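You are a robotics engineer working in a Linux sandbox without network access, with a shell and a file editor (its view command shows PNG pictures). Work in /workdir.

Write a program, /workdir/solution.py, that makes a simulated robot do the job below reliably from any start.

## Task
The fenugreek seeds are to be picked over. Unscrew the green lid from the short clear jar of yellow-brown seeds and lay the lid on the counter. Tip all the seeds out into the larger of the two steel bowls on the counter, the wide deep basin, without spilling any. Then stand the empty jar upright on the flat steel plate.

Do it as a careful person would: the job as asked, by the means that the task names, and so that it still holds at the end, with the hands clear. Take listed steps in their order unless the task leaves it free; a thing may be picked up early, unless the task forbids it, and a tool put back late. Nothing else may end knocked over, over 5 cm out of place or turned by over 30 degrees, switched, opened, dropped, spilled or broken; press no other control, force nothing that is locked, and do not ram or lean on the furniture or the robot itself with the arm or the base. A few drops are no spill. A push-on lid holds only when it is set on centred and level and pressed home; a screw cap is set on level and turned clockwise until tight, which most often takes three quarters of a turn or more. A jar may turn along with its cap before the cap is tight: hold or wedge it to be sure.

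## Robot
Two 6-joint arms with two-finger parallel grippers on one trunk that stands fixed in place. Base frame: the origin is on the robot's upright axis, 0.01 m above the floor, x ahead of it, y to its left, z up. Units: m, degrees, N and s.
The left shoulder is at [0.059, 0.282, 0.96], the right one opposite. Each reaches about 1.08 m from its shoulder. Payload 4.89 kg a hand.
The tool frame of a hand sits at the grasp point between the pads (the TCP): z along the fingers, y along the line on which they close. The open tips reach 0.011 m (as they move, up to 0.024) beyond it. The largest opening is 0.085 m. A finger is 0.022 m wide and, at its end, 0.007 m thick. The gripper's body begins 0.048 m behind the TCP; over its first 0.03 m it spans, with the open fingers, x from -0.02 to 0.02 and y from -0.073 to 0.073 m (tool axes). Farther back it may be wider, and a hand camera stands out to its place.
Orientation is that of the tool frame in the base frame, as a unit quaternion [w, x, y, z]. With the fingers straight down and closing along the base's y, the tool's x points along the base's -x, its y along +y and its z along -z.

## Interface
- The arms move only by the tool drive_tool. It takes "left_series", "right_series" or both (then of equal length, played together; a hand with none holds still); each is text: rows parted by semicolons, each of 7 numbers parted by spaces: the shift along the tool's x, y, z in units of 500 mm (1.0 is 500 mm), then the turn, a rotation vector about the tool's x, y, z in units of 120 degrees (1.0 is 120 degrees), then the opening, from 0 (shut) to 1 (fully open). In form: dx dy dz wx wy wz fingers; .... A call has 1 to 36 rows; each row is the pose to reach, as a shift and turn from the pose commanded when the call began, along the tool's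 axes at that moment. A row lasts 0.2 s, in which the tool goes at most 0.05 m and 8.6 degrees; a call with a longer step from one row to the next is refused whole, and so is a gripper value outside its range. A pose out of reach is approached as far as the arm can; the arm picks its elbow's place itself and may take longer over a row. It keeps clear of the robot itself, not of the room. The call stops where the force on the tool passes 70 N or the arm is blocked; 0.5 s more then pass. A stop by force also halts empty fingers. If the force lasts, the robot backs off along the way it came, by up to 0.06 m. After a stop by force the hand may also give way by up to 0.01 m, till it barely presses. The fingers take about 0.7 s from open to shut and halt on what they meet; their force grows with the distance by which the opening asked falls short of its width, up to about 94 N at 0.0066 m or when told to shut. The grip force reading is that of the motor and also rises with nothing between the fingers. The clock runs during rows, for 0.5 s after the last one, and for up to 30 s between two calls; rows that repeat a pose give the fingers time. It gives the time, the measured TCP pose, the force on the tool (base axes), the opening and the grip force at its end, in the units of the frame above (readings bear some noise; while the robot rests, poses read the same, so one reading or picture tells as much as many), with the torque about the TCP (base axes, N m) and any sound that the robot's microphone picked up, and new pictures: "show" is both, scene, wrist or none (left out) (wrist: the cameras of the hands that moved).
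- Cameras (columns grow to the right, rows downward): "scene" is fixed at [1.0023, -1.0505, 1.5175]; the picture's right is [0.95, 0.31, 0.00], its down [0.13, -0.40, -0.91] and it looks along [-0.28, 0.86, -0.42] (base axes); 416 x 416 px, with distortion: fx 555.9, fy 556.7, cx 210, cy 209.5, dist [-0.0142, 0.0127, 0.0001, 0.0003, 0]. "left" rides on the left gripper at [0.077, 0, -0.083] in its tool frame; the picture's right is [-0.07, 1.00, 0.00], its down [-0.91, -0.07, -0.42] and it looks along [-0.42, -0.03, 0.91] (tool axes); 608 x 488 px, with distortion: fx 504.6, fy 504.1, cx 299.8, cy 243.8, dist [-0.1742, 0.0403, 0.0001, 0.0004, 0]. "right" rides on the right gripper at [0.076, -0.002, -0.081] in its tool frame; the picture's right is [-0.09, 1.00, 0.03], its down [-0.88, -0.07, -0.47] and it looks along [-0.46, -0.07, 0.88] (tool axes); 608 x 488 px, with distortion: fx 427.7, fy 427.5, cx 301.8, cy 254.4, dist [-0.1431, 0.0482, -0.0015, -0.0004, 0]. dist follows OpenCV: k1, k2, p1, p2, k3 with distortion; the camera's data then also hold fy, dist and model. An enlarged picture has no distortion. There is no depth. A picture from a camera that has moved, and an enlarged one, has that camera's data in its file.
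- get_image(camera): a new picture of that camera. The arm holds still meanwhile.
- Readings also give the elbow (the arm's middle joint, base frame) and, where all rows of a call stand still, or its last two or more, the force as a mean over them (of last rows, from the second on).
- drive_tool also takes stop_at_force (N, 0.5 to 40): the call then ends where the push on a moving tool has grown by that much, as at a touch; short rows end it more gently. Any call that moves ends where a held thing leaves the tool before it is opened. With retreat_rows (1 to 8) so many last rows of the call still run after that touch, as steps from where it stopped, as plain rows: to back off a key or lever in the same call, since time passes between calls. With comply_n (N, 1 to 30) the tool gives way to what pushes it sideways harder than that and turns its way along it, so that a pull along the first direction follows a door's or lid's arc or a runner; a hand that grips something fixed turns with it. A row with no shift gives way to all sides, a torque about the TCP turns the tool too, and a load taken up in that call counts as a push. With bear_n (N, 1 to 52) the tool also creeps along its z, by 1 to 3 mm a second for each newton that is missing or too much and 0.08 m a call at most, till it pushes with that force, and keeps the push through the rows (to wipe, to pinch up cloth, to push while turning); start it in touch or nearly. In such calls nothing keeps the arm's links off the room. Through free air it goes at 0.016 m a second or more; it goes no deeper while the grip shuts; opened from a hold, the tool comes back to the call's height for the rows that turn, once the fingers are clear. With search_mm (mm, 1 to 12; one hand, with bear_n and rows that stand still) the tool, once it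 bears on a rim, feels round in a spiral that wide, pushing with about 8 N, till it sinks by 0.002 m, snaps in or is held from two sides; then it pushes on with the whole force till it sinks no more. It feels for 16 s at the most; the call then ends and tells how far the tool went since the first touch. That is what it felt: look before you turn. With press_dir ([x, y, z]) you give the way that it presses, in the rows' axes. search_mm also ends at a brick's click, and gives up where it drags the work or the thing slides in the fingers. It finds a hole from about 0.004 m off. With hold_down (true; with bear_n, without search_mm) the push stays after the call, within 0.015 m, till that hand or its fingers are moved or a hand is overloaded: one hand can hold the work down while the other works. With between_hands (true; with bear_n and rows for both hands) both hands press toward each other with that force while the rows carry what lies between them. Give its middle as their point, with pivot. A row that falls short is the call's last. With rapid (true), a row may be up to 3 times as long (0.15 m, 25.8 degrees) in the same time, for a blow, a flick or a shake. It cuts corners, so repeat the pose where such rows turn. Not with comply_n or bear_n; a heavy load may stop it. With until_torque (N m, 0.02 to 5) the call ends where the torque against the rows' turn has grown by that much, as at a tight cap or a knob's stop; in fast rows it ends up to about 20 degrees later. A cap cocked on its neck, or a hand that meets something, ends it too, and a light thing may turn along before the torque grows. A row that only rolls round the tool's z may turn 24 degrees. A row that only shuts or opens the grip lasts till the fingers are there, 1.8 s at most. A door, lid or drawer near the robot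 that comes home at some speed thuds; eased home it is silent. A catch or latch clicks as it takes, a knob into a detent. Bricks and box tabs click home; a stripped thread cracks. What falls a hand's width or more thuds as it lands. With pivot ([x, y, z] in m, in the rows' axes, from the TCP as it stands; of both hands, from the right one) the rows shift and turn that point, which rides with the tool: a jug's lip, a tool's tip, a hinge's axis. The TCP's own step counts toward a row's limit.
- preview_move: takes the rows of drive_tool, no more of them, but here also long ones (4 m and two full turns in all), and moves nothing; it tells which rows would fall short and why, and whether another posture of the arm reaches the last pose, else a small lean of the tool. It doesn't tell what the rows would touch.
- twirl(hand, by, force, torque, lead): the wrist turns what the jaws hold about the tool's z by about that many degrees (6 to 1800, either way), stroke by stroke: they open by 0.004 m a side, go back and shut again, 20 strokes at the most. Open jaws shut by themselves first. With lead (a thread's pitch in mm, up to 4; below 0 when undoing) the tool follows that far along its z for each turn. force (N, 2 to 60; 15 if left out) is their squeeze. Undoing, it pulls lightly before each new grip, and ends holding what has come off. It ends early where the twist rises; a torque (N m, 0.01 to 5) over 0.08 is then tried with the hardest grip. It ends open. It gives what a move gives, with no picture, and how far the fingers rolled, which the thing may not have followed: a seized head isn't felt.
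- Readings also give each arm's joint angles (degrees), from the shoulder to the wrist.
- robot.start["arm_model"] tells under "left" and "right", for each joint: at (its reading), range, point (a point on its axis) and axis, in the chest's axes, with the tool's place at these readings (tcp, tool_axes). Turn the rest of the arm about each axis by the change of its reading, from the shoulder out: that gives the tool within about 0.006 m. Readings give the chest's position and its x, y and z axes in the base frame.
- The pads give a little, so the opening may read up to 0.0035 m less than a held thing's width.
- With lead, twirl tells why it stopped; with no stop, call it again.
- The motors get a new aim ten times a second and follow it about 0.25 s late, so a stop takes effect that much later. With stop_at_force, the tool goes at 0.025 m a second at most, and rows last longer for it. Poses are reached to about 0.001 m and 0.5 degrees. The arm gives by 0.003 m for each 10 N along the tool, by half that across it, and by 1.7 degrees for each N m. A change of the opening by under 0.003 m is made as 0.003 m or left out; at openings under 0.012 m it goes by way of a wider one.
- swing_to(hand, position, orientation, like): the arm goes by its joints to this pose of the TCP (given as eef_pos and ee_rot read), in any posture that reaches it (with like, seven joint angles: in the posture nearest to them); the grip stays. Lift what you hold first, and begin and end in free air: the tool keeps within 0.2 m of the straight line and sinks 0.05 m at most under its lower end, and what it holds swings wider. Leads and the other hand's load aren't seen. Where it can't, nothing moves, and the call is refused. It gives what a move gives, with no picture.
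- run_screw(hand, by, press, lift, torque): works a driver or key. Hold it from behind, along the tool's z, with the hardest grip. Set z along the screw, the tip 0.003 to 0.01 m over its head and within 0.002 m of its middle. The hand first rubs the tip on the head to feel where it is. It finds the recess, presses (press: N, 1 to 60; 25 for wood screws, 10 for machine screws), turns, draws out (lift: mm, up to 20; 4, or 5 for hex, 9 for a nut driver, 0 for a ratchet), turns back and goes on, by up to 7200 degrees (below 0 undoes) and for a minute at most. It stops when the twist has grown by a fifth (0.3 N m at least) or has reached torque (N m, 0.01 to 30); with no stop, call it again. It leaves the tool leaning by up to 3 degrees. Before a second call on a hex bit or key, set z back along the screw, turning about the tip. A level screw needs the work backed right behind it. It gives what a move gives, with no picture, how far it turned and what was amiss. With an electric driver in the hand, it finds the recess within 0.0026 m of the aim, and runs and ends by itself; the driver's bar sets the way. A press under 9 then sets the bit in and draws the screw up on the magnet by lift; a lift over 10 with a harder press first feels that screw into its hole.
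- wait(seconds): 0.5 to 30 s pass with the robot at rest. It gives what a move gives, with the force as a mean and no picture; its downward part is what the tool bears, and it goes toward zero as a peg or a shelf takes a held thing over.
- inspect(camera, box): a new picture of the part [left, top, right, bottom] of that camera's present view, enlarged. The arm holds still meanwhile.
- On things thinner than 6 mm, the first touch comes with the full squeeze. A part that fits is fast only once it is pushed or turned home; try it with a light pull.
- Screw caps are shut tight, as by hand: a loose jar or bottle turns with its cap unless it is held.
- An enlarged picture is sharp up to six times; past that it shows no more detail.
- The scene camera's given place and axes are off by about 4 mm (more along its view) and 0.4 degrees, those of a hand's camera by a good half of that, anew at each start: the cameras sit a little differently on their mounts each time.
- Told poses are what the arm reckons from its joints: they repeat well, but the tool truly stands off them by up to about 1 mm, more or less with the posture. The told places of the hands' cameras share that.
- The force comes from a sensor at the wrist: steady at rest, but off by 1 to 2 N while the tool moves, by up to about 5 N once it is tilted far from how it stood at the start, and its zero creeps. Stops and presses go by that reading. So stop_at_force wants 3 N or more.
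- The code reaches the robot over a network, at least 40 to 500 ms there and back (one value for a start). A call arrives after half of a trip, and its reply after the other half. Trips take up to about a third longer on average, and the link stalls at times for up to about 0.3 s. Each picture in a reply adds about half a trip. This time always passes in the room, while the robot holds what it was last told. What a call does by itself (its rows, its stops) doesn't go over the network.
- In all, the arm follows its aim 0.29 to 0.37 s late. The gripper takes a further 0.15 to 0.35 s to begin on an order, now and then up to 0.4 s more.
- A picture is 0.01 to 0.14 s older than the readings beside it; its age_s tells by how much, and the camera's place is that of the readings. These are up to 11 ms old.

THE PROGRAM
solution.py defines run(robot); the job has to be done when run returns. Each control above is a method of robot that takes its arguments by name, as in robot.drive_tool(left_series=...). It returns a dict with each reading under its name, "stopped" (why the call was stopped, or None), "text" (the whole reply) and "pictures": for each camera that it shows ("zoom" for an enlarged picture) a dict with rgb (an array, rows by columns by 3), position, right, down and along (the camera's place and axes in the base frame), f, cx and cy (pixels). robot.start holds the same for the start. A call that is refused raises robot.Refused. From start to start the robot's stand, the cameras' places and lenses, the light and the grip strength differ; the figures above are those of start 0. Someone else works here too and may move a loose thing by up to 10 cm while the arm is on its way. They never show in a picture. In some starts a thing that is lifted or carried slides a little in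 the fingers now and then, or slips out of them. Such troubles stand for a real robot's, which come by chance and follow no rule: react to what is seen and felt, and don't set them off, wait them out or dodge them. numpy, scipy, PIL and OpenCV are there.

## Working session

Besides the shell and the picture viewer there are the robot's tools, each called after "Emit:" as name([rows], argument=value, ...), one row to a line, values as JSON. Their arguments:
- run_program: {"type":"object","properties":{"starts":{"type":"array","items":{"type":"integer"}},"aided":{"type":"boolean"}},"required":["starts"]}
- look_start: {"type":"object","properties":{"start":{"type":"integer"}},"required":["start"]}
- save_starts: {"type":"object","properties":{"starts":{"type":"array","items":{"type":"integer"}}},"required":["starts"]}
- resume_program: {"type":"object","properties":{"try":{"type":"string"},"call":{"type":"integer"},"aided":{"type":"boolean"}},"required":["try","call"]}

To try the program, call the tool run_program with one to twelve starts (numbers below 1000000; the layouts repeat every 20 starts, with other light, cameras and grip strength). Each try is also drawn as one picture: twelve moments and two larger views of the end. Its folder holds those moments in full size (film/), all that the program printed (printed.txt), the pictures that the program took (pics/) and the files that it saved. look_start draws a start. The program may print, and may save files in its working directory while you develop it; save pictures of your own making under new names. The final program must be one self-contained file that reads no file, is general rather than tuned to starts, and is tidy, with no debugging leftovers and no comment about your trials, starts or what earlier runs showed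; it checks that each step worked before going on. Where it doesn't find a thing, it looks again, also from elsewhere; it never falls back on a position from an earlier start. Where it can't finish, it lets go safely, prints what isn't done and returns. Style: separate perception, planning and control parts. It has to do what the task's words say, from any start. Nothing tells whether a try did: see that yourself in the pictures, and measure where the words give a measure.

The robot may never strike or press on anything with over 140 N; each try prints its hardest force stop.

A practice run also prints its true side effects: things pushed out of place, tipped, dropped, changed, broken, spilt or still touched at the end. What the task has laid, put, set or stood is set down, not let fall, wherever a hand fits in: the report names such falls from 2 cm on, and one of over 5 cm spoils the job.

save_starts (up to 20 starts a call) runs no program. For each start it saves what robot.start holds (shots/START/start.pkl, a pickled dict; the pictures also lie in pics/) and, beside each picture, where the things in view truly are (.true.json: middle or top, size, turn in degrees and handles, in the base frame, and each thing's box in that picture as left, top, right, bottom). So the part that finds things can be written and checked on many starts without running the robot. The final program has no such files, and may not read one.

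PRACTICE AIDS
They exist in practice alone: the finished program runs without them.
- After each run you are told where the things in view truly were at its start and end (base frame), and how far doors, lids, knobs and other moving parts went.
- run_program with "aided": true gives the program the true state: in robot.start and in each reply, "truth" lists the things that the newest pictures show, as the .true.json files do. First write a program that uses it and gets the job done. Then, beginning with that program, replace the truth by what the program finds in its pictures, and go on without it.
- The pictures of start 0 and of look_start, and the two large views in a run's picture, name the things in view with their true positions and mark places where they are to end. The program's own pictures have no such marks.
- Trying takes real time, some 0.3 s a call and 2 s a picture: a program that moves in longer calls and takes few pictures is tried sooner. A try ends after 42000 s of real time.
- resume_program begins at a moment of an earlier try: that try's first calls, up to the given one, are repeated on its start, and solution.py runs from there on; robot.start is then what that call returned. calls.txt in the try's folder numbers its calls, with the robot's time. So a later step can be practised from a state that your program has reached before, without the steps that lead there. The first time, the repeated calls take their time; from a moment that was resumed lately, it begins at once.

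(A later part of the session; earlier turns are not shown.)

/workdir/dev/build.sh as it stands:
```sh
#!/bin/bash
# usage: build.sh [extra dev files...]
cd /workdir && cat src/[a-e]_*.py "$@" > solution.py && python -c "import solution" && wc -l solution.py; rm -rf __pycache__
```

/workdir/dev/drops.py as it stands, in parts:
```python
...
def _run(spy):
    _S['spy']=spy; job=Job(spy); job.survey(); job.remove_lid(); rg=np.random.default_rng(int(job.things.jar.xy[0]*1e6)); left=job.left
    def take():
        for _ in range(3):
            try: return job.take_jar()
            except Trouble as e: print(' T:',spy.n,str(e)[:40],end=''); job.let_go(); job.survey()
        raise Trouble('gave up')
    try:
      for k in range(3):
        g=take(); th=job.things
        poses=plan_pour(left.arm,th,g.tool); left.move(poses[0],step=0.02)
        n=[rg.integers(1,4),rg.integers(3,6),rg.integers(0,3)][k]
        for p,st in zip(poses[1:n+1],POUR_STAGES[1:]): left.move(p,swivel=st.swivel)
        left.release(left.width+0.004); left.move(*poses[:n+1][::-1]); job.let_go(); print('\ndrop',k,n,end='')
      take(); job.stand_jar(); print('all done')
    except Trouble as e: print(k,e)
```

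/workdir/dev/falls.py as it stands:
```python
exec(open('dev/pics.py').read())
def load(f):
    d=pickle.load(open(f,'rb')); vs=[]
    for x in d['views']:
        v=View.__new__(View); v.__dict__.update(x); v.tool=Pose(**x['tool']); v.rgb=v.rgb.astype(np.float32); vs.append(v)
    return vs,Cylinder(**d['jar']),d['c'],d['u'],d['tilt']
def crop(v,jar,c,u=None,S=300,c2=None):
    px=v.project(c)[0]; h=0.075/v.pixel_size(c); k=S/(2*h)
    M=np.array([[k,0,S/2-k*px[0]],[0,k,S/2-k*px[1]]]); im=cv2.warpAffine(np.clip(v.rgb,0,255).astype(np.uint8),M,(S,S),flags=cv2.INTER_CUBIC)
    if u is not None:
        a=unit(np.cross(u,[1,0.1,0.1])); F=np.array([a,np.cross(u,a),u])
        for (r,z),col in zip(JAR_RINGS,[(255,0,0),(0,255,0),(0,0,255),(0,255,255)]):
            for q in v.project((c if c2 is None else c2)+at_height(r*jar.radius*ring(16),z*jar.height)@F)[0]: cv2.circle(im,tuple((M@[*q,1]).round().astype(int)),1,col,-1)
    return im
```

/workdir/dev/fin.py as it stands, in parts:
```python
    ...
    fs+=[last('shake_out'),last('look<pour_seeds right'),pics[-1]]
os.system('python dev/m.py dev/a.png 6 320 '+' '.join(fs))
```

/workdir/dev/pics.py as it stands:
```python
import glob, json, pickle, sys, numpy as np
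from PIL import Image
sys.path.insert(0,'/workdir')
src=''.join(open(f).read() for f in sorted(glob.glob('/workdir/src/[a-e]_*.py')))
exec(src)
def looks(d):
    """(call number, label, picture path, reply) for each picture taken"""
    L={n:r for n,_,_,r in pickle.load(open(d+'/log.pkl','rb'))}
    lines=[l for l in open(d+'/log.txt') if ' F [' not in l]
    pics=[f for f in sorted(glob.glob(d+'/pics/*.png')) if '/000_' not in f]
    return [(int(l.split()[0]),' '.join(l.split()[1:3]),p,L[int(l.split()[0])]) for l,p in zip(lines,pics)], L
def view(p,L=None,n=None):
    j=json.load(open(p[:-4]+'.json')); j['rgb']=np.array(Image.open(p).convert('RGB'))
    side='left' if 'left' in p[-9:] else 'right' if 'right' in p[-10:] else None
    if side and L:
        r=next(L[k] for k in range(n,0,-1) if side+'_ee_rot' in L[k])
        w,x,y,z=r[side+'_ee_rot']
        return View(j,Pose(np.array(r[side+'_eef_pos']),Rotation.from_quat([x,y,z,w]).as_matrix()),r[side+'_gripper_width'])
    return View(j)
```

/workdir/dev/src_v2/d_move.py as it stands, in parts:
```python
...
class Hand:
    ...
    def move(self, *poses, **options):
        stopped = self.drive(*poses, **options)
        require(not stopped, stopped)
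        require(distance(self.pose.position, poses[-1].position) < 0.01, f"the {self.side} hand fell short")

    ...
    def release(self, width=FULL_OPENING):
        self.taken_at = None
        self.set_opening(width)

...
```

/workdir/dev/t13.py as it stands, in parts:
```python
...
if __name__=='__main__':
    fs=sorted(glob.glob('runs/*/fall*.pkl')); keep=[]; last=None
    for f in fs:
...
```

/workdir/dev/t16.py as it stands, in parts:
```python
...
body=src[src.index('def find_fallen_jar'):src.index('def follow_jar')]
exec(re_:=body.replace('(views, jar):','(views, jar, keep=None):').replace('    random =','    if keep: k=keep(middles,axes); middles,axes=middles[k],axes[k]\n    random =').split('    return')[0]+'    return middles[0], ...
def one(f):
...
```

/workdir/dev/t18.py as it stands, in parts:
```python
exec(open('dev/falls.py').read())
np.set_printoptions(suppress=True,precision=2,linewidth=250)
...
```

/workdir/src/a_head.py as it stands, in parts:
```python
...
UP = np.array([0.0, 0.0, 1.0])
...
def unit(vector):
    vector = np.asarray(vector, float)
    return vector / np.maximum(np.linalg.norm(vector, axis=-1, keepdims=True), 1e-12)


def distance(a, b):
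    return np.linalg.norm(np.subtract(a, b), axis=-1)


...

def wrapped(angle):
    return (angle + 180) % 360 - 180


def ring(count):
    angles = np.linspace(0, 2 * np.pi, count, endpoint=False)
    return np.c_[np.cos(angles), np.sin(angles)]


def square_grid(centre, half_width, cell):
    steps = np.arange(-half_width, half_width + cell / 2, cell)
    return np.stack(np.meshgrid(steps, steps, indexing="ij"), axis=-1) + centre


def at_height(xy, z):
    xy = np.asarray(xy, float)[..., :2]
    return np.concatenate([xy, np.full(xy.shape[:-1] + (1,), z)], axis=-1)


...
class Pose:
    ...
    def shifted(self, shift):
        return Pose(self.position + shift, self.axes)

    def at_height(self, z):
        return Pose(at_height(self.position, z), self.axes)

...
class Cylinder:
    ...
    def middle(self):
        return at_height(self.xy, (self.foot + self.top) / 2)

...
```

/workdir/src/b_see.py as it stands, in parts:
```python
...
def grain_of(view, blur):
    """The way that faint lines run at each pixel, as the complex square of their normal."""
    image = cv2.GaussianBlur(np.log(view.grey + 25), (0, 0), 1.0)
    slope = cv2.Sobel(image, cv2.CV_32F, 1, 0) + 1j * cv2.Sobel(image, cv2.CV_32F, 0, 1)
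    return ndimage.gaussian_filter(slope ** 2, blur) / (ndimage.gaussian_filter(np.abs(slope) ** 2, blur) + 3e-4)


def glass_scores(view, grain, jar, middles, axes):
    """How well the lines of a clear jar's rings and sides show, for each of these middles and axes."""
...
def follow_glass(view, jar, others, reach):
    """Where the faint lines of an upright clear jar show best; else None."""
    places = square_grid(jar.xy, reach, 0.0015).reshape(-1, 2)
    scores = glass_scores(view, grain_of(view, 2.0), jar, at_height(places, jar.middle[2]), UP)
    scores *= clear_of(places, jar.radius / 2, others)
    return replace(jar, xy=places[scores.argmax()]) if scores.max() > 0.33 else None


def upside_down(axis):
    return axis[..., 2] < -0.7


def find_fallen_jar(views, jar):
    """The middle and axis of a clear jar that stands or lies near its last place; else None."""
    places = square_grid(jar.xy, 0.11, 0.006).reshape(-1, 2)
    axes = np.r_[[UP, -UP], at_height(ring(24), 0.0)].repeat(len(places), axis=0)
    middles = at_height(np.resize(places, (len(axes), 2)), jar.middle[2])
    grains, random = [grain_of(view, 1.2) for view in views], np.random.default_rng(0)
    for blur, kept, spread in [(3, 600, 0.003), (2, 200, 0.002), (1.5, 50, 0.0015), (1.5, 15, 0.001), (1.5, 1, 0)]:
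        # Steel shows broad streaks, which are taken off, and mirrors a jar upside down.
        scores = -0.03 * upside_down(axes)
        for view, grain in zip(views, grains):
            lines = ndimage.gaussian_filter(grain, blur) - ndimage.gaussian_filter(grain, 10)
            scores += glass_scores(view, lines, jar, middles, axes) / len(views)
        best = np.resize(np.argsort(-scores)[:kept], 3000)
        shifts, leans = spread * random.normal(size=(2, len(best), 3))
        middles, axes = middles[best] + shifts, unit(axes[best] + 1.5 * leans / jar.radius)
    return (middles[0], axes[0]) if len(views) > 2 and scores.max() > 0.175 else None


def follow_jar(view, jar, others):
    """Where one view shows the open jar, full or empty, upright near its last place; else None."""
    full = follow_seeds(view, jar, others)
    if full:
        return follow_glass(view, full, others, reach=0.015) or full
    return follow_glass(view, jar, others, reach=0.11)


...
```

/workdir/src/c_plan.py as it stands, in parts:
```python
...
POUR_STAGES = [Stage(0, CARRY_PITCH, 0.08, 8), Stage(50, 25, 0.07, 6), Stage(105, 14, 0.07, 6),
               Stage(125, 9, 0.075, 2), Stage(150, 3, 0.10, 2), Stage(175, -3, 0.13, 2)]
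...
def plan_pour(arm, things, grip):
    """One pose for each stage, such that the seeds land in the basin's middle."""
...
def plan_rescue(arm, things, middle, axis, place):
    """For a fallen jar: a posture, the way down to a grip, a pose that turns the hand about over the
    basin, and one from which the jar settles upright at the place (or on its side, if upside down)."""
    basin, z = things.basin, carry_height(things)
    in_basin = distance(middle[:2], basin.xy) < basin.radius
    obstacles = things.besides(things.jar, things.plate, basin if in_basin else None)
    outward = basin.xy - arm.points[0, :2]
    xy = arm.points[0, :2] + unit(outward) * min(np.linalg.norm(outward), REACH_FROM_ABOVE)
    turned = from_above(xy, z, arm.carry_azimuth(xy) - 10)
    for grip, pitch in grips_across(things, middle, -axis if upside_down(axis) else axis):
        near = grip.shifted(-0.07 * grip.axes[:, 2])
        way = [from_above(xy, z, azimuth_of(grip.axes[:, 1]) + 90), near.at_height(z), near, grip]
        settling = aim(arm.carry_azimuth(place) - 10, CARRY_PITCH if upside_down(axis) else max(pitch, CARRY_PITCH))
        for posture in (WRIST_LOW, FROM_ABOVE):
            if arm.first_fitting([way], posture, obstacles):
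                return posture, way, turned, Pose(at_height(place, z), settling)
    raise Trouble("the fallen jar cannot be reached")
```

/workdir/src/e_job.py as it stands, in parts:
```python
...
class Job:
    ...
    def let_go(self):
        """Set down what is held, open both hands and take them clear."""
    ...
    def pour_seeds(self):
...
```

```bash
cd /workdir && python - <<'EOF'
p='src/c_plan.py'; s=open(p).read()
s=s.replace('''    """For a fallen jar: a posture, the way down to a grip, a pose that turns the hand about over the
    basin, and one from which the jar settles upright at the place (or on its side, if upside down)."""''','''    """For a fallen jar: a posture, the way down to a grip, a pose that turns the lifted jar about,
    and one from which it settles upright at the place (or on its side, if it is upside down)."""''')
s=s.replace("    outward = basin.xy - arm.points[0, :2]\n","    outward = middle[:2] - arm.points[0, :2]\n")
open(p,'w').write(s)
p='dev/drops.py'; s=open(p).read()
a,b=s.index('      for k in range(3)'),s.index('      take(); job.stand_jar')
s=s[:a]+'''      for k in range(2):
        g=take(); th=job.things
        poses=plan_pour(left.arm,th,g.tool); left.move(poses[0],step=0.02)
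        poses=[p.shifted(at_height(0.6*(th.basin.xy-p.position[:2]),0)).at_height(poses[1].position[2]) for p in poses]
        n=[3,rg.integers(2,5)][k]
        for p,st in zip(poses[1:n+1],POUR_STAGES[1:]): left.move(p,swivel=st.swivel)
        left.release(left.width+0.004); left.move(*poses[:n+1][::-1]); job.let_go(); print('\\ndrop',k,n,end='')
'''+s[b:].replace("take(); job.stand_jar","job.pour_seeds(); job.stand_jar")
open(p,'w').write(s)
EOF
dev/build.sh dev/spy.py dev/drops.py
```

```text
1410 solution.py
```

Emit:
run_program(starts=[6003,6107,6211,6316], aided=true)

```text
start 6003: the program ran to its end; ended at 465 s after 192 calls; force stops 0; side effects: fenugreek jar tipped; the hand isn't clear of fenugreek jar; picture: runs/022_start6003/film.png
truly, at the start (base frame, m): fenugreek jar middle [0.729, 0.035, 0.842], turned -96.0 degrees; steel basin middle [0.736, -0.171, 0.845], turned -96.0 degrees; steel plate middle [0.975, -0.111, 0.818], turned -96.0 degrees; jar lid middle [0.729, 0.035, 0.871], turned -96.0 degrees
truly, at the end (base frame, m): fenugreek jar middle [0.769, -0.035, 0.842], turned 123.0 degrees; steel basin middle [0.736, -0.171, 0.845], turned -96.0 degrees; steel plate middle [0.975, -0.111, 0.818], turned -96.0 degrees; jar lid middle [0.796, 0.161, 0.816], turned -159.0 degrees; top drawer unit drawer middle [0.764, -0.281, 0.693], slid to 0.0 (shut 0.0, open 0.44); steel bowl middle [0.905, -0.35, 0.833], turned -59.0 degrees; second drawer unit drawer middle [0.764, -0.281, 0.554], slid to 0.0 (shut 0.0, open 0.44)
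truly, parts that move: top drawer unit drawer slides from 0 (shut) to 440 (open) mm: 0 at the start, 0 to 0 on the way, 0 at the end; kitchen scale tare button slides from 0 (shut) to 2 (open) mm: -0 at the start, -0 to -0 on the way, -0 at the end; right pot cupboard door turns from 0 (shut) to 94 (open) degrees: 0 at the start, 0 to 0 on the way, 0 at the end; second drawer unit drawer slides from 0 (shut) to 440 (open) mm: 0 at the start, 0 to 0 on the way, 0 at the end

drop 0 3 177/176 e2 90/90 e2 0/2 e2
drop 1 2 178/5 e3 180/178 e21 the left hand missed its grip

start 6107: the program ran to its end; ended at 453 s after 201 calls; force stops 0; side effects: fenugreek jar tipped; fenugreek jar was dropped, not set down; picture: runs/022_start6107/film.png
truly, at the start (base frame, m): fenugreek jar middle [0.648, 0.169, 0.898], turned -86.0 degrees; steel basin middle [0.693, -0.043, 0.902], turned -86.0 degrees; steel plate middle [0.93, 0.062, 0.873], turned -86.0 degrees; jar lid middle [0.648, 0.169, 0.929], turned -86.0 degrees
truly, at the end (base frame, m): steel basin middle [0.695, -0.046, 0.902], turned -86.0 degrees; steel plate middle [0.93, 0.062, 0.873], turned -86.0 degrees; jar lid middle [0.714, 0.296, 0.871], turned -116.0 degrees
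truly, parts that move: top drawer unit drawer slides from 0 (shut) to 463 (open) mm: 0 at the start, 0 to 0 on the way, 0 at the end; second drawer unit drawer slides from 0 (shut) to 463 (open) mm: 0 at the start, 0 to 0 on the way, 0 at the end; kitchen scale tare button slides from 0 (shut) to 2 (open) mm: -0 at the start, -0 to -0 on the way, -0 at the end

drop 0 3 180/179 e1 90/89 e1 0/1 e1
drop 1 3 none(662) none(662) none(889) none(831)1 the jar is not found

start 6211: the program ran to its end; ended at 543 s after 264 calls; force stops 0; side effects: fenugreek jar was dropped, not set down; picture: runs/022_start6211/film.png
truly, at the start (base frame, m): fenugreek jar middle [0.597, 0.207, 0.953], turned -83.0 degrees; steel basin middle [0.655, -0.018, 0.957], turned -83.0 degrees; steel plate middle [0.904, 0.106, 0.926], turned -83.0 degrees; jar lid middle [0.597, 0.207, 0.986], turned -83.0 degrees
truly, at the end (base frame, m): fenugreek jar middle [0.896, 0.105, 0.958], turned -47.0 degrees; steel basin middle [0.666, -0.019, 0.957], turned -79.0 degrees; steel plate middle [0.904, 0.106, 0.926], turned -83.0 degrees; jar lid middle [0.664, 0.336, 0.924], turned -124.0 degrees; steel bowl middle [0.913, -0.104, 0.943], turned -61.0 degrees; steel tumbler middle [1.043, -0.167, 0.966], turned -65.0 degrees; top drawer unit drawer middle [0.713, -0.132, 0.785], slid to 0.0 (shut 0.0, open 0.497)
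truly, parts that move: top drawer unit drawer slides from 0 (shut) to 497 (open) mm: 0 at the start, 0 to 0 on the way, 0 at the end; second drawer unit drawer slides from 0 (shut) to 497 (open) mm: 0 at the start, 0 to 0 on the way, 0 at the end; kitchen scale tare button slides from 0 (shut) to 2 (open) mm: -0 at the start, -0 to -0 on the way, -0 at the end

drop 0 3 178/178 e2 90/90 e1 0/0 e2
drop 1 4 180/179 e2 90/90 e1 0/1 e0all done

start 6316: the program ran to its end; ended at 410 s after 218 calls; force stops 0; side effects: fenugreek jar tipped; fenugreek jar was dropped, not set down; picture: runs/022_start6316/film.png
truly, at the start (base frame, m): fenugreek jar middle [0.711, 0.189, 0.851], turned -86.0 degrees; steel basin middle [0.753, -0.015, 0.854], turned -86.0 degrees; steel plate middle [0.98, 0.085, 0.827], turned -86.0 degrees
truly, at the end (base frame, m): fenugreek jar middle [0.717, -0.031, 0.857], turned 123.0 degrees; steel basin middle [0.753, -0.015, 0.854], turned -86.0 degrees; steel plate middle [0.98, 0.085, 0.827], turned -86.0 degrees
truly, parts that move: top drawer unit drawer slides from 0 (shut) to 445 (open) mm: 0 at the start, 0 to 0 on the way, 0 at the end; kitchen scale tare button slides from 0 (shut) to 2 (open) mm: -0 at the start, -0 to -0 on the way, -0 at the end; right pot cupboard door turns from 0 (shut) to 94 (open) degrees: 0 at the start, 0 to 0 on the way, 0 at the end; second drawer unit drawer slides from 0 (shut) to 445 (open) mm: 0 at the start, 0 to 0 on the way, 0 at the end

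drop 0 3 none(40) none(40) none(290) none(221) T: 125 the jar is not found none(40) none(40) none(291) none(221) T: 167 the jar is not found none(40) none(40) none(290) none(220) T: 209 the jar is not found1 gave up
```

```bash
cd /workdir && cat > dev/t19.py <<'EOF'
exec(open('dev/falls.py').read())
import time
body=src[src.index('def find_fallen_jar'):src.index('def follow_jar')]
body=body.replace("np.r_[[UP, -UP], at_height(ring(24), 0.0)]","unit(np.r_[[UP, -UP], at_height(ring(24), 0.0), at_height(ring(16), 0.6), at_height(ring(16), -0.6), at_height(ring(8), -1.7), at_height(ring(8), 1.7)])")
body=body.replace("jar.middle[2])\n","jar.middle[2]); middles[:,2]=jar.foot+0.003+np.abs(axes[:,2])*jar.height/2+np.hypot(*axes[:,:2].T)*jar.radius\n")
exec(body.split('    return')[0]+'    return middles[0],axes[0],scores.max()')
rows=[]
for f in ['runs/022_start6316/fall1.pkl','runs/020_start5510/fall3.pkl','runs/022_start6003/fall4.pkl','runs/022_start6003/fall5.pkl']:
    vs,jar,c,u,t=load(f); t0=time.time(); m,a,s=find_fallen_jar(vs,jar)
    print(f,t,np.degrees(np.arccos(a[2])).round(),(1000*(m-c)).round(),(1000*(c-jar.middle)).round(),round(s,3),round(time.time()-t0))
    rows.append(np.hstack([crop(v,jar,c,a,220,m) for v in (vs*2)[:5]]))
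Image.fromarray(np.vstack(rows)).save('dev/a.png')
EOF
python dev/t19.py
```

```text
runs/022_start6316/fall1.pkl 88 81.0 [-2. -1. -1.] [-36. -17.   6.] 0.17 13
runs/020_start5510/fall3.pkl 64 62.0 [2. 2. 2.] [48. 16. 12.] 0.198 10
runs/022_start6003/fall4.pkl 178 5.0 [2. 3. 2.] [-20.  10.   5.] 0.203 11
runs/022_start6003/fall5.pkl 180 177.0 [ 1. -1.  1.] [-2.  3. -0.] 0.265 13
```

View /workdir/dev/a.png

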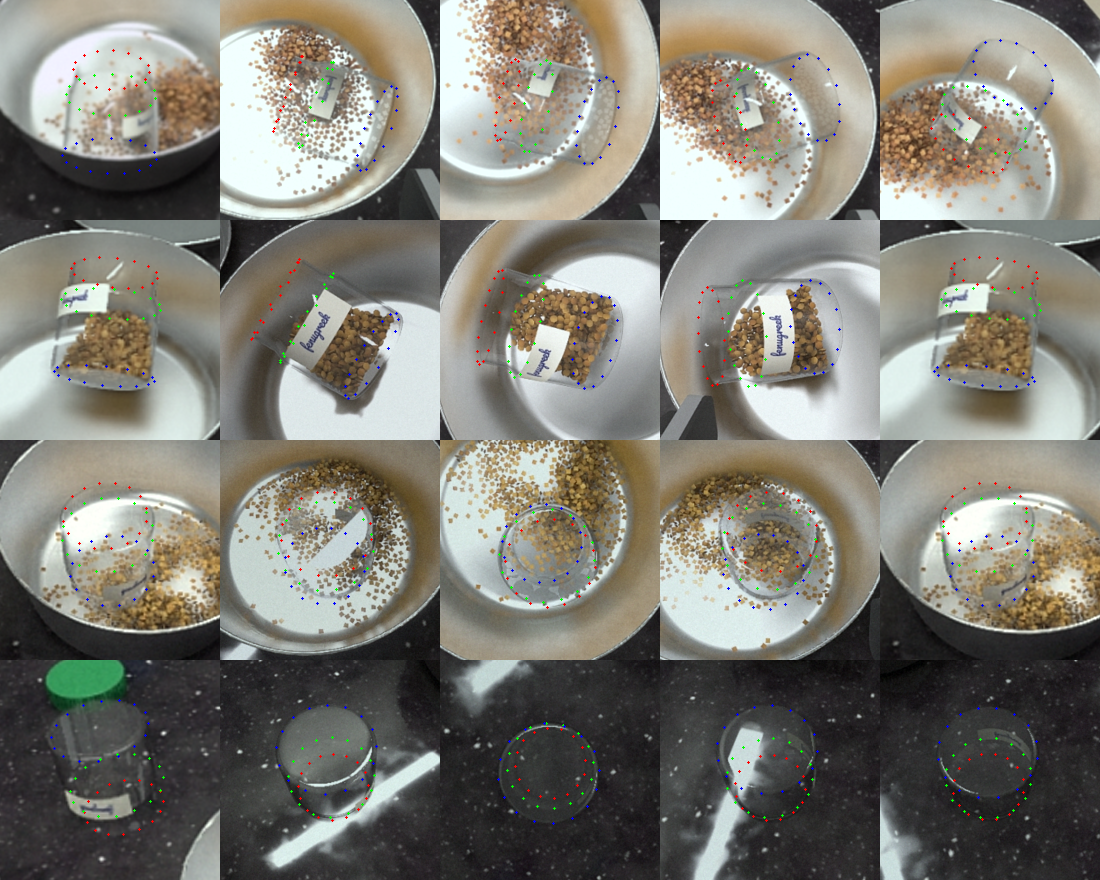

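```bash
cd /workdir && python - <<'EOF'
p='src/b_see.py'; s=open(p).read()
a,b=s.index('def find_fallen_jar'),s.index('def follow_jar')
s=s[:a]+'''def find_fallen_jar(views, jar):
    """The middle and axis of a clear jar that stands, leans or lies near its last place; else None."""
    places = square_grid(jar.xy, 0.11, 0.006).reshape(-1, 2)
    axes = unit(np.r_[[UP, -UP], at_height(ring(24), 0.0), at_height(ring(16), 0.6)]).repeat(len(places), axis=0)
    middles = at_height(np.resize(places, (len(axes), 2)), jar.middle[2])
    grains, random = [grain_of(view, 1.2) for view in views], np.random.default_rng(0)
    for blur, kept, spread in [(3, 600, 0.003), (2, 200, 0.002), (1.5, 50, 0.0015), (1.5, 15, 0.001), (1.5, 1, 0)]:
        resting = jar.foot + np.abs(axes[:, 2]) * jar.height / 2 + np.hypot(axes[:, 0], axes[:, 1]) * jar.radius
        middles[:, 2] = np.clip(middles[:, 2], resting - 0.003, resting + 0.01)
        # Steel shows broad streaks, which are taken off, and mirrors a jar upside down.
        scores = -0.03 * upside_down(axes)
        for view, grain in zip(views, grains):
            lines = ndimage.gaussian_filter(grain, blur) - ndimage.gaussian_filter(grain, 10)
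            scores += glass_scores(view, lines, jar, middles, axes) / len(views)
        best = np.resize(np.argsort(-scores)[:kept], 3000)
        shifts, leans = spread * random.normal(size=(2, len(best), 3))
        middles, axes = middles[best] + shifts, unit(axes[best] + 1.5 * leans / jar.radius)
    return (middles[0], axes[0]) if len(views) > 2 and scores.max() > 0.165 else None


'''+s[b:]
open(p,'w').write(s)
EOF
cat > dev/t16.py <<'EOF'
exec(open('dev/falls.py').read())
from multiprocessing import Pool
body=src[src.index('def find_fallen_jar'):src.index('def follow_jar')]
exec(body.split('    return')[0]+'    return middles[0],axes[0],scores.max()')
def one(f):
    vs,jar,c,u,t=load(f); m,a,s=find_fallen_jar(vs,jar)
    return f[6:-4].replace('fall','').replace('start',''),np.abs(c[:2]-jar.xy).max()<0.11 and c[2]>0.5,t,np.degrees(np.arccos(a[2])),1000*distance(m,c),100*s,len(vs)
cv2.setNumThreads(1)
keep=[]; seen=set()
for f in sorted(glob.glob('runs/*/fall*.pkl')):
    d=pickle.load(open(f,'rb')); k=(f.split('/')[1],*(d['c']*40).round(),*(d['jar']['xy']*15).round())
    if k not in seen and len(d['views'])>2: keep.append(f); seen.add(k)
R=Pool(2).map(one,keep)
ok=lambda r:r[4]<8 and abs(r[2]-r[3])<12
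print('good',sorted(round(r[5]) for r in R if r[1] and ok(r)))
print('bad',[(r[0],r[2],round(r[3]),round(r[4]),round(r[5])) for r in R if r[1] and not ok(r)])
print('absent',sorted(round(r[5]) for r in R if not r[1] and r[4]>10))
EOF
time python dev/t16.py
```

```text
good [14, 16, 17, 19, 19, 20, 20, 21, 21, 22, 22, 22, 22, 22, 22, 22, 23, 23, 23, 23, 23, 23, 24, 24, 24, 24, 24, 24, 24, 24, 24, 25, 25, 25, 25, 25, 25, 25, 26, 26, 26, 26, 26, 26, 27, 27, 27, 27, 27, 28, 28, 28, 28, 28, 30, 30, 30, 30, 31, 32, 37]
bad [('19_5305/3', 99, 74, 20, 15), ('20_5101/12', 90, 53, 158, 11), ('20_5305/6', 180, 7, 4, 16), ('22_6003/4', 178, 6, 4, 20)]
absent [10, 11, 11, 11, 11, 11, 11, 11, 11, 12, 12, 12, 12, 12, 12, 12, 13, 13, 13, 13, 13, 13, 13, 13, 13, 14, 14, 14, 14, 14, 14, 14, 14, 14, 15, 15, 15, 15, 15, 15, 15, 17, 17, 17]
real	6m46.243s
user	10m45.196s
sys	2m21.307s
```

```bash
cd /workdir && sed -i 's/scores.max() > 0.165/scores.max() > 0.18/' src/b_see.py && dev/build.sh && awk 'length>120{print FILENAME": "FNR": "length}' solution.py && python - <<'EOF'
import ast,re,collections
s=open('/workdir/solution.py').read(); t=ast.parse(s)
words=collections.Counter(re.findall(r'[A-Za-z_]\w*',s))
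for n in ast.walk(t):
    if isinstance(n,(ast.FunctionDef,ast.ClassDef)) and words[n.name]<2: print('unused',n.name)
    if isinstance(n,ast.alias) and words[n.asname or n.name]<2: print('unused import',n.name)
    if isinstance(n,ast.FunctionDef):
        st={x.id for x in ast.walk(n) if isinstance(x,ast.Name) and isinstance(x.ctx,ast.Store)}|{a.arg for a in n.args.args}; ld={x.id for x in ast.walk(n) if isinstance(x,ast.Name) and isinstance(x.ctx,ast.Load)}
        if st-ld-{'_','self'}: print(n.name,st-ld-{'_'})
for n in t.body:
    if isinstance(n,ast.Assign) and words[n.targets[0].id]<2: print('unused const',n.targets[0].id)
EOF
grep -n "open(\|pickle\|truth" solution.py; mkdir -p dev/src_v3 && cp src/* dev/src_v3/
```

```text
1341 solution.py
unused wrapped
```

Emit:
run_program(starts=[129008,107006])

```text
start 129008: the program ran to its end; ended at 208 s after 100 calls; force stops 0; side effects: none; picture: runs/023_start129008/film.png
truly, at the start (base frame, m): fenugreek jar middle [0.703, 0.117, 0.848], turned -88.0 degrees; steel basin middle [0.74, -0.087, 0.851], turned -88.0 degrees; steel plate middle [0.97, 0.007, 0.823], turned -88.0 degrees; jar lid middle [0.703, 0.117, 0.877], turned -88.0 degrees
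truly, at the end (base frame, m): fenugreek jar middle [0.953, 0.013, 0.852], turned -87.0 degrees; steel basin middle [0.74, -0.087, 0.851], turned -88.0 degrees; steel plate middle [0.97, 0.007, 0.823], turned -88.0 degrees; jar lid middle [0.773, 0.242, 0.822], turned -168.0 degrees; steel bowl middle [0.931, -0.241, 0.839], turned -115.0 degrees; top drawer unit drawer middle [0.783, -0.193, 0.697], slid to 0.0 (shut 0.0, open 0.444); saucepan middle [1.115, 0.316, 0.854], turned -88.0 degrees; steel tumbler middle [1.057, -0.273, 0.859], turned -31.0 degrees
truly, parts that move: top drawer unit drawer slides from 0 (shut) to 444 (open) mm: 0 at the start, 0 to 0 on the way, 0 at the end; kitchen scale tare button slides from 0 (shut) to 2 (open) mm: -0 at the start, -0 to -0 on the way, -0 at the end; right pot cupboard door turns from 0 (shut) to 94 (open) degrees: 0 at the start, 0 to 0 on the way, 0 at the end; second drawer unit drawer slides from 0 (shut) to 444 (open) mm: 0 at the start, 0 to 0 on the way, 0 at the end
Done: getting the lid off the jar and onto the counter.
Done: tipping the seeds into the basin.
Done: standing the jar on the plate.

start 107006: the program ran to its end; ended at 201 s after 100 calls; force stops 0; side effects: none; picture: runs/023_start107006/film.png
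truly, at the start (base frame, m): fenugreek jar middle [0.703, 0.03, 0.989], turned -95.0 degrees; steel basin middle [0.714, -0.21, 0.993], turned -95.0 degrees; steel plate middle [0.991, -0.137, 0.961], turned -95.0 degrees
truly, at the end (base frame, m): fenugreek jar middle [0.978, -0.127, 0.994], turned -95.0 degrees; steel basin middle [0.714, -0.21, 0.993], turned -95.0 degrees; steel plate middle [0.991, -0.137, 0.961], turned -95.0 degrees; jar lid middle [0.77, 0.158, 0.959], turned -152.0 degrees; steel bowl middle [0.884, -0.358, 0.979], turned -112.0 degrees
truly, parts that move: top drawer unit drawer slides from 0 (shut) to 512 (open) mm: 0 at the start, 0 to 0 on the way, 0 at the end; kitchen scale tare button slides from 0 (shut) to 2 (open) mm: -0 at the start, -0 to -0 on the way, -0 at the end
Done: getting the lid off the jar and onto the counter.
Done: tipping the seeds into the basin.
Done: standing the jar on the plate.
```

```bash
cd /workdir && python - <<'EOF'
p='src/a_head.py'; s=open(p).read()
s=s.replace('''def wrapped(angle):
    return (angle + 180) % 360 - 180


''','')
open(p,'w').write(s)
EOF
dev/build.sh; ls runs/023_start129008 runs/023_start129008/pics/*.png runs/023_start129008/film | sed 's#.*/##' | tr '\n' ' '; tail -32 runs/023_start129008/calls.txt | cut -c1-60
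```

```text
1337 solution.py
000_left.png 000_right.png 000_scene.png 004_left.png 005_right.png 006_scene.png 008_left.png 026_left.png 029_left.png 032_left.png 035_left.png 083_left.png 087_left.png 089_left.png 093_left.png 096_left.png 097_left.png 106_left.png 109_right.png 111_left.png 113_left.png 125_left.png 126_left.png  023_start129008: calls.txt film film.png pics printed.txt solution.py  film: 00_0s.png 01_11s.png 02_29s.png 03_49s.png 04_66s.png 05_85s.png 06_97s.png 07_116s.png 08_130s.png 09_160s.png 10_183s.png 11_208s.png 69 144.4 s get_image
70 149.0 s drive_tool
71 150.6 s drive_tool
72 150.8 s get_image
73 153.8 s drive_tool
74 156.8 s drive_tool
75 157.0 s get_image
76 157.4 s get_image
77 160.2 s drive_tool
78 163.0 s drive_tool
79 166.0 s drive_tool
80 169.4 s drive_tool
81 172.8 s drive_tool
82 176.7 s drive_tool
83 176.9 s get_image
84 182.9 s drive_tool
85 183.1 s get_image
86 186.1 s drive_tool
87 186.3 s get_image
88 188.3 s drive_tool
89 188.5 s get_image
90 191.7 s drive_tool
91 193.3 s drive_tool
92 197.6 s drive_tool
93 199.0 s drive_tool
94 200.6 s drive_tool
95 201.6 s drive_tool
96 203.6 s drive_tool
97 205.4 s drive_tool
98 206.5 s drive_tool
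99 206.7 s get_image
100 207.6 s get_image
```

View /workdir/runs/023_start107006/film.png

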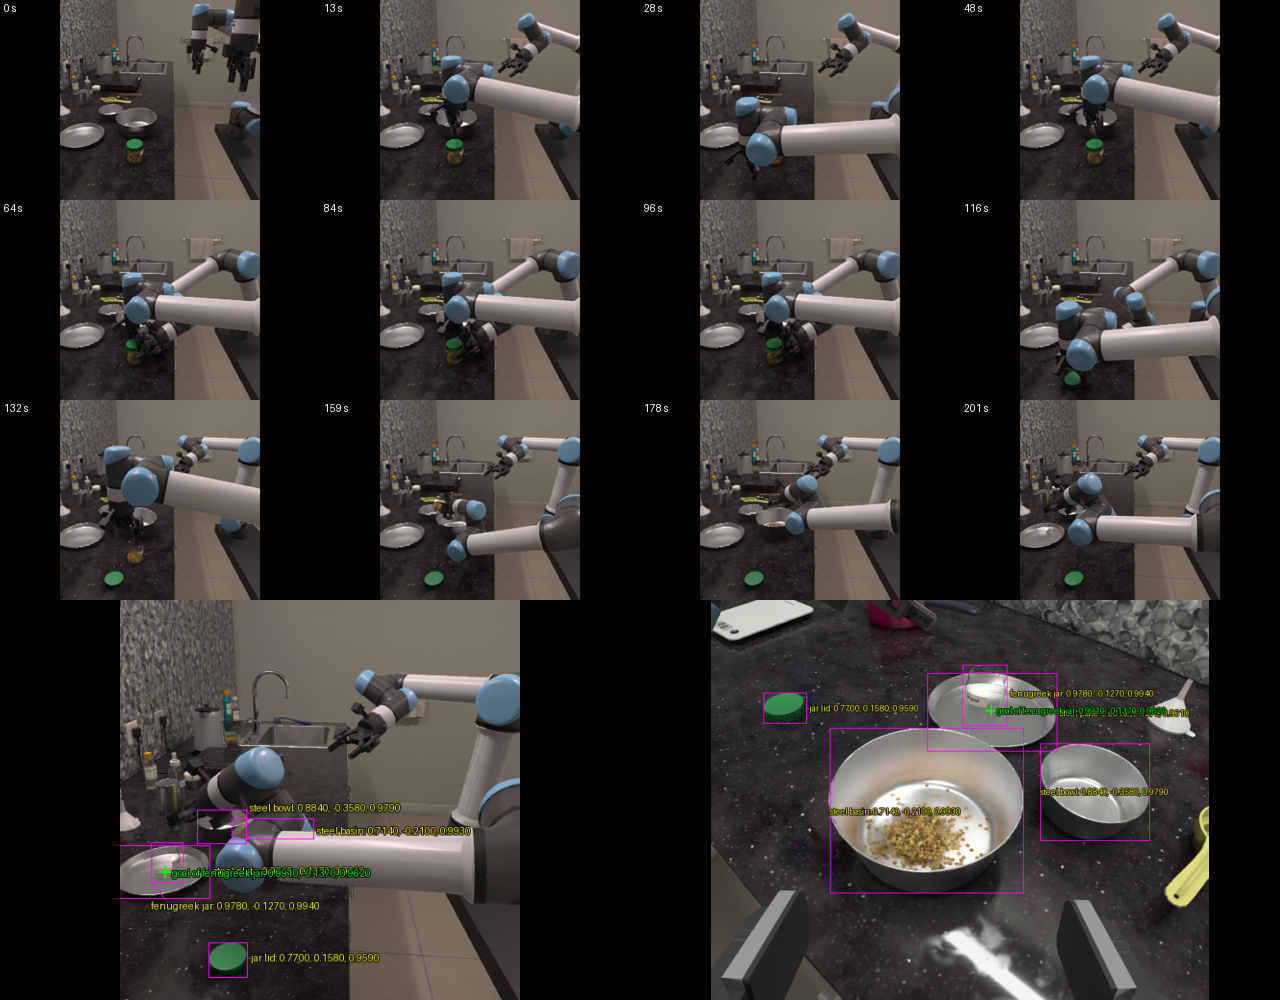

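Emit:
run_program(starts=[201010,212011,223012,234013,245014,256015,267016,278017,289018,290019])

```text
start 201010: the program ran to its end; ended at 190 s after 101 calls; force stops 0; side effects: none; picture: runs/024_start201010/film.png
truly, at the start (base frame, m): fenugreek jar middle [0.675, -0.012, 0.955], turned -96.0 degrees; steel basin middle [0.681, -0.243, 0.958], turned -96.0 degrees; steel plate middle [0.95, -0.178, 0.927], turned -96.0 degrees; jar lid middle [0.675, -0.012, 0.987], turned -96.0 degrees
truly, at the end (base frame, m): fenugreek jar middle [0.951, -0.174, 0.959], turned -97.0 degrees; steel basin middle [0.681, -0.243, 0.958], turned -96.0 degrees; steel plate middle [0.95, -0.178, 0.927], turned -96.0 degrees; jar lid middle [0.742, 0.117, 0.926], turned -138.0 degrees; steel bowl middle [0.85, -0.432, 0.945], turned -48.0 degrees; saucepan middle [1.162, 0.138, 0.961], turned -96.0 degrees; top drawer unit drawer middle [0.711, -0.366, 0.787], slid to 0.0 (shut 0.0, open 0.494)
truly, parts that move: top drawer unit drawer slides from 0 (shut) to 494 (open) mm: 0 at the start, 0 to 0 on the way, 0 at the end; kitchen scale tare button slides from 0 (shut) to 2 (open) mm: -0 at the start, -0 to -0 on the way, -0 at the end
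Done: getting the lid off the jar and onto the counter.
Done: tipping the seeds into the basin.
Done: standing the jar on the plate.

start 212011: the program ran to its end; ended at 207 s after 108 calls; force stops 0; side effects: none; picture: runs/024_start212011/film.png
truly, at the start (base frame, m): fenugreek jar middle [0.597, 0.207, 0.953], turned -83.0 degrees; steel basin middle [0.655, -0.018, 0.957], turned -83.0 degrees; steel plate middle [0.904, 0.106, 0.926], turned -83.0 degrees; jar lid middle [0.597, 0.207, 0.986], turned -83.0 degrees
truly, at the end (base frame, m): fenugreek jar middle [0.903, 0.106, 0.958], turned -82.0 degrees; steel basin middle [0.655, -0.018, 0.957], turned -83.0 degrees; steel plate middle [0.904, 0.106, 0.926], turned -83.0 degrees; jar lid middle [0.668, 0.338, 0.924], turned -133.0 degrees; steel bowl middle [0.913, -0.104, 0.943], turned -61.0 degrees; steel tumbler middle [1.043, -0.167, 0.966], turned -65.0 degrees; top drawer unit drawer middle [0.713, -0.132, 0.785], slid to 0.0 (shut 0.0, open 0.497)
truly, parts that move: top drawer unit drawer slides from 0 (shut) to 497 (open) mm: 0 at the start, 0 to 0 on the way, 0 at the end; second drawer unit drawer slides from 0 (shut) to 497 (open) mm: 0 at the start, 0 to 0 on the way, 0 at the end
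Done: getting the lid off the jar and onto the counter.
Done: tipping the seeds into the basin.
Done: standing the jar on the plate.

start 223012: the program ran to its end; ended at 201 s after 107 calls; force stops 0; side effects: none; picture: runs/024_start223012/film.png
truly, at the start (base frame, m): fenugreek jar middle [0.655, 0.18, 0.98], turned -83.0 degrees; steel basin middle [0.714, -0.049, 0.983], turned -83.0 degrees; steel plate middle [0.968, 0.078, 0.952], turned -83.0 degrees; jar lid middle [0.655, 0.18, 1.013], turned -83.0 degrees
truly, at the end (base frame, m): fenugreek jar middle [0.957, 0.08, 0.984], turned -82.0 degrees; steel basin middle [0.714, -0.049, 0.983], turned -83.0 degrees; steel plate middle [0.968, 0.078, 0.952], turned -83.0 degrees; jar lid middle [0.721, 0.309, 0.95], turned -121.0 degrees; steel bowl middle [0.926, -0.182, 0.97], turned -57.0 degrees
truly, parts that move: top drawer unit drawer slides from 0 (shut) to 507 (open) mm: 0 at the start, 0 to 0 on the way, 0 at the end
Done: getting the lid off the jar and onto the counter.
Done: tipping the seeds into the basin.
Done: standing the jar on the plate.

start 234013: the program ran to its end; ended at 250 s after 136 calls; force stops 0; side effects: none; picture: runs/024_start234013/film.png
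truly, at the start (base frame, m): fenugreek jar middle [0.707, 0.164, 0.867], turned -85.0 degrees; steel basin middle [0.753, -0.041, 0.87], turned -85.0 degrees; steel plate middle [0.982, 0.065, 0.842], turned -85.0 degrees; jar lid middle [0.707, 0.164, 0.896], turned -85.0 degrees
truly, at the end (base frame, m): fenugreek jar middle [0.971, 0.068, 0.87], turned -84.0 degrees; steel basin middle [0.753, -0.041, 0.87], turned -85.0 degrees; steel plate middle [0.982, 0.065, 0.842], turned -85.0 degrees; jar lid middle [0.776, 0.294, 0.84], turned -114.0 degrees; steel bowl middle [0.956, -0.193, 0.857], turned -96.0 degrees; steel tumbler middle [1.113, -0.184, 0.878], turned -136.0 degrees; top drawer unit drawer middle [0.802, -0.146, 0.714], slid to 0.0 (shut 0.0, open 0.45); saucepan middle [1.116, 0.384, 0.872], turned -85.0 degrees
truly, parts that move: top drawer unit drawer slides from 0 (shut) to 450 (open) mm: 0 at the start, 0 to 0 on the way, 0 at the end; second drawer unit drawer slides from 0 (shut) to 450 (open) mm: 0 at the start, 0 to 0 on the way, 0 at the end
Done: getting the lid off the jar and onto the counter.
Trouble: the left hand has lost what it held.
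Done: tipping the seeds into the basin.
Done: standing the jar on the plate.

start 245014: the program ran to its end; ended at 221 s after 102 calls; force stops 0; side effects: none; picture: runs/024_start245014/film.png
truly, at the start (base frame, m): fenugreek jar middle [0.634, 0.056, 0.952], turned -95.0 degrees; steel basin middle [0.647, -0.173, 0.955], turned -95.0 degrees; steel plate middle [0.911, -0.101, 0.925], turned -95.0 degrees; jar lid middle [0.634, 0.056, 0.984], turned -95.0 degrees
truly, at the end (base frame, m): fenugreek jar middle [0.902, -0.098, 0.956], turned -94.0 degrees; steel basin middle [0.647, -0.173, 0.955], turned -95.0 degrees; steel plate middle [0.911, -0.101, 0.925], turned -95.0 degrees; jar lid middle [0.699, 0.187, 0.923], turned -152.0 degrees; steel bowl middle [0.911, -0.369, 0.942], turned -58.0 degrees; top drawer unit drawer middle [0.68, -0.294, 0.785], slid to 0.0 (shut 0.0, open 0.49); funnel middle [1.115, -0.315, 0.96], turned 5.0 degrees
truly, parts that move: top drawer unit drawer slides from 0 (shut) to 490 (open) mm: 0 at the start, 0 to 0 on the way, 0 at the end; kitchen scale tare button slides from 0 (shut) to 2 (open) mm: -0 at the start, -0 to -0 on the way, -0 at the end; second drawer unit drawer slides from 0 (shut) to 490 (open) mm: 0 at the start, 0 to 0 on the way, 0 at the end
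Done: getting the lid off the jar and onto the counter.
Done: tipping the seeds into the basin.
Done: standing the jar on the plate.

start 256015: the program ran to its end; ended at 222 s after 111 calls; force stops 0; side effects: none; picture: runs/024_start256015/film.png
truly, at the start (base frame, m): fenugreek jar middle [0.681, 0.168, 0.876], turned -85.0 degrees; steel basin middle [0.727, -0.037, 0.879], turned -85.0 degrees; steel plate middle [0.956, 0.068, 0.851], turned -85.0 degrees
truly, at the end (base frame, m): fenugreek jar middle [0.961, 0.063, 0.88], turned -85.0 degrees; steel basin middle [0.727, -0.037, 0.879], turned -85.0 degrees; steel plate middle [0.956, 0.068, 0.851], turned -85.0 degrees; jar lid middle [0.751, 0.291, 0.849], turned -126.0 degrees; steel bowl middle [0.933, -0.142, 0.867], turned -80.0 degrees; steel tumbler middle [1.089, -0.171, 0.887], turned -75.0 degrees; top drawer unit drawer middle [0.776, -0.143, 0.723], slid to 0.0 (shut 0.0, open 0.45); saucepan middle [1.091, 0.387, 0.882], turned -85.0 degrees
truly, parts that move: top drawer unit drawer slides from 0 (shut) to 450 (open) mm: 0 at the start, 0 to 0 on the way, 0 at the end; kitchen scale tare button slides from 0 (shut) to 2 (open) mm: -0 at the start, -0 to -0 on the way, -0 at the end; second drawer unit drawer slides from 0 (shut) to 450 (open) mm: 0 at the start, 0 to 0 on the way, 0 at the end; right pot cupboard door turns from 0 (shut) to 94 (open) degrees: 0 at the start, 0 to 0 on the way, 0 at the end
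Done: getting the lid off the jar and onto the counter.
Done: tipping the seeds into the basin.
Done: standing the jar on the plate.

start 267016: the program ran to its end; ended at 232 s after 109 calls; force stops 0; side effects: none; picture: runs/024_start267016/film.png
truly, at the start (base frame, m): fenugreek jar middle [0.711, 0.189, 0.851], turned -86.0 degrees; steel basin middle [0.753, -0.015, 0.854], turned -86.0 degrees; steel plate middle [0.98, 0.085, 0.827], turned -86.0 degrees; jar lid middle [0.711, 0.189, 0.88], turned -86.0 degrees
truly, at the end (base frame, m): fenugreek jar middle [0.976, 0.088, 0.855], turned -90.0 degrees; steel basin middle [0.753, -0.015, 0.854], turned -86.0 degrees; steel plate middle [0.98, 0.085, 0.827], turned -86.0 degrees; jar lid middle [0.778, 0.314, 0.825], turned -126.0 degrees; steel bowl middle [1.025, -0.137, 0.842], turned -125.0 degrees; top drawer unit drawer middle [0.799, -0.12, 0.7], slid to 0.0 (shut 0.0, open 0.445); saucepan middle [1.118, 0.398, 0.857], turned -86.0 degrees; strainer middle [0.937, -0.255, 0.836], turned 148.0 degrees
truly, parts that move: top drawer unit drawer slides from 0 (shut) to 445 (open) mm: 0 at the start, 0 to 0 on the way, 0 at the end; right pot cupboard door turns from 0 (shut) to 94 (open) degrees: 0 at the start, 0 to 0 on the way, 0 at the end; second drawer unit drawer slides from 0 (shut) to 445 (open) mm: 0 at the start, 0 to 0 on the way, 0 at the end
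Done: getting the lid off the jar and onto the counter.
Done: tipping the seeds into the basin.
Done: standing the jar on the plate.

start 278017: the program ran to its end; ended at 196 s after 101 calls; force stops 0; side effects: none; picture: runs/024_start278017/film.png
truly, at the start (base frame, m): fenugreek jar middle [0.695, 0.11, 0.854], turned -86.0 degrees; steel basin middle [0.738, -0.094, 0.857], turned -86.0 degrees; steel plate middle [0.966, 0.007, 0.829], turned -86.0 degrees; jar lid middle [0.695, 0.11, 0.883], turned -86.0 degrees
truly, at the end (base frame, m): fenugreek jar middle [0.96, 0.005, 0.858], turned -87.0 degrees; steel basin middle [0.738, -0.094, 0.857], turned -86.0 degrees; steel plate middle [0.966, 0.007, 0.829], turned -86.0 degrees; jar lid middle [0.766, 0.238, 0.827], turned -166.0 degrees; steel bowl middle [1.01, -0.252, 0.845], turned -56.0 degrees; top drawer unit drawer middle [0.784, -0.199, 0.702], slid to 0.0 (shut 0.0, open 0.446); saucepan middle [1.103, 0.322, 0.86], turned -86.0 degrees
truly, parts that move: top drawer unit drawer slides from 0 (shut) to 446 (open) mm: 0 at the start, 0 to 0 on the way, 0 at the end; second drawer unit drawer slides from 0 (shut) to 446 (open) mm: 0 at the start, 0 to 0 on the way, 0 at the end; right pot cupboard door turns from 0 (shut) to 94 (open) degrees: 0 at the start, 0 to 0 on the way, 0 at the end
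Done: getting the lid off the jar and onto the counter.
Done: tipping the seeds into the basin.
Done: standing the jar on the plate.

start 289018: the program ran to its end; ended at 199 s after 101 calls; force stops 0; side effects: none; picture: runs/024_start289018/film.png
truly, at the start (base frame, m): fenugreek jar middle [0.632, 0.114, 0.967], turned -88.0 degrees; steel basin middle [0.673, -0.117, 0.97], turned -88.0 degrees; steel plate middle [0.933, -0.011, 0.939], turned -88.0 degrees; jar lid middle [0.632, 0.114, 0.999], turned -88.0 degrees
truly, at the end (base frame, m): fenugreek jar middle [0.93, -0.01, 0.971], turned -89.0 degrees; steel basin middle [0.673, -0.117, 0.97], turned -88.0 degrees; steel plate middle [0.933, -0.011, 0.939], turned -88.0 degrees; jar lid middle [0.699, 0.24, 0.937], turned -162.0 degrees; steel bowl middle [0.843, -0.27, 0.956], turned -92.0 degrees
truly, parts that move: top drawer unit drawer slides from 0 (shut) to 502 (open) mm: 0 at the start, 0 to 0 on the way, 0 at the end; kitchen scale tare button slides from 0 (shut) to 2 (open) mm: -0 at the start, -0 to -0 on the way, -0 at the end
Done: getting the lid off the jar and onto the counter.
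Done: tipping the seeds into the basin.
Done: standing the jar on the plate.

start 290019: the program ran to its end; ended at 202 s after 101 calls; force stops 0; side effects: none; picture: runs/024_start290019/film.png
truly, at the start (base frame, m): fenugreek jar middle [0.643, 0.123, 0.981], turned -87.0 degrees; steel basin middle [0.687, -0.11, 0.984], turned -87.0 degrees; steel plate middle [0.949, -0.001, 0.953], turned -87.0 degrees; jar lid middle [0.643, 0.123, 1.014], turned -87.0 degrees
truly, at the end (base frame, m): fenugreek jar middle [0.94, 0.001, 0.985], turned -88.0 degrees; steel basin middle [0.687, -0.11, 0.984], turned -87.0 degrees; steel plate middle [0.949, -0.001, 0.953], turned -87.0 degrees; jar lid middle [0.712, 0.252, 0.951], turned -168.0 degrees; steel bowl middle [0.93, -0.228, 0.971], turned -84.0 degrees
truly, parts that move: top drawer unit drawer slides from 0 (shut) to 508 (open) mm: 0 at the start, 0 to 0 on the way, 0 at the end
Done: getting the lid off the jar and onto the counter.
Done: tipping the seeds into the basin.
Done: standing the jar on the plate.
```

```bash
cd /workdir && cat > dev/fin2.py <<'EOF'
import sys,glob
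from PIL import Image, ImageDraw
ds=sys.argv[1:]; W,H=250,200; M=Image.new('RGB',(W*6,H*((len(ds)+1)//2)))
for i,d in enumerate(ds):
    fs=sorted(glob.glob(d+'/pics/*.png'))
    k=[k for k,f in enumerate(fs) if 'right' in f and int(f.split('/')[-1][:3])-int(fs[k-1].split('/')[-1][:3])>1 and 'left' in fs[k-1]][-1]
    for j,(f,box) in enumerate([(fs[k-1],(60,100,545,488)),(fs[k],(40,30,568,452)),(fs[-1],(130,120,480,400))]):
        im=Image.open(f).convert('RGB'); im=im.crop(box) if j<2 else im.crop((110,184,490,488)); im=im.resize((W,H),Image.LANCZOS)
        if j==0: ImageDraw.Draw(im).text((2,2),d[14:],fill=(255,255,0))
        M.paste(im,((i%2*3+j)*W,i//2*H))
M.save('dev/a.png')
EOF
python dev/fin2.py runs/024_*; ls runs/024_start234013/pics/*.png | sed 's#.*/##' | tr '\n' ' '; sed -n 72,100p runs/024_start234013/calls.txt | tr '\n' ';'
```

```text
000_left.png 000_right.png 000_scene.png 004_left.png 005_right.png 006_scene.png 008_left.png 026_left.png 029_left.png 032_left.png 035_left.png 091_left.png 095_left.png 098_left.png 101_left.png 111_left.png 112_right.png 113_scene.png 115_right.png 117_left.png 120_left.png 122_left.png 124_left.png 127_left.png 129_left.png 132_left.png 136_left.png 137_right.png 138_left.png 146_left.png 149_right.png 151_left.png 153_left.png 164_left.png 165_left.png 72 131.8 s get_image;73 134.7 s drive_tool;74 141.1 s swing_to;75 141.2 s get_image;76 143.2 s drive_tool;77 143.3 s get_image;78 147.7 s drive_tool;79 149.9 s drive_tool;80 149.9 s get_image;81 152.7 s drive_tool;82 154.2 s drive_tool;83 156.1 s drive_tool;84 157.2 s drive_tool;85 158.1 s drive_tool;86 162.6 s swing_to;87 164.0 s swing_to;88 164.0 s get_image;89 164.2 s get_image;90 164.3 s get_image;91 166.6 s drive_tool;92 166.7 s get_image;93 171.2 s swing_to;94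 171.3 s get_image;95 173.5 s swing_to;96 173.6 s get_image;97 175.6 s swing_to;98 175.6 s get_image;99 177.7 s swing_to;100 177.8 s get_image;
```

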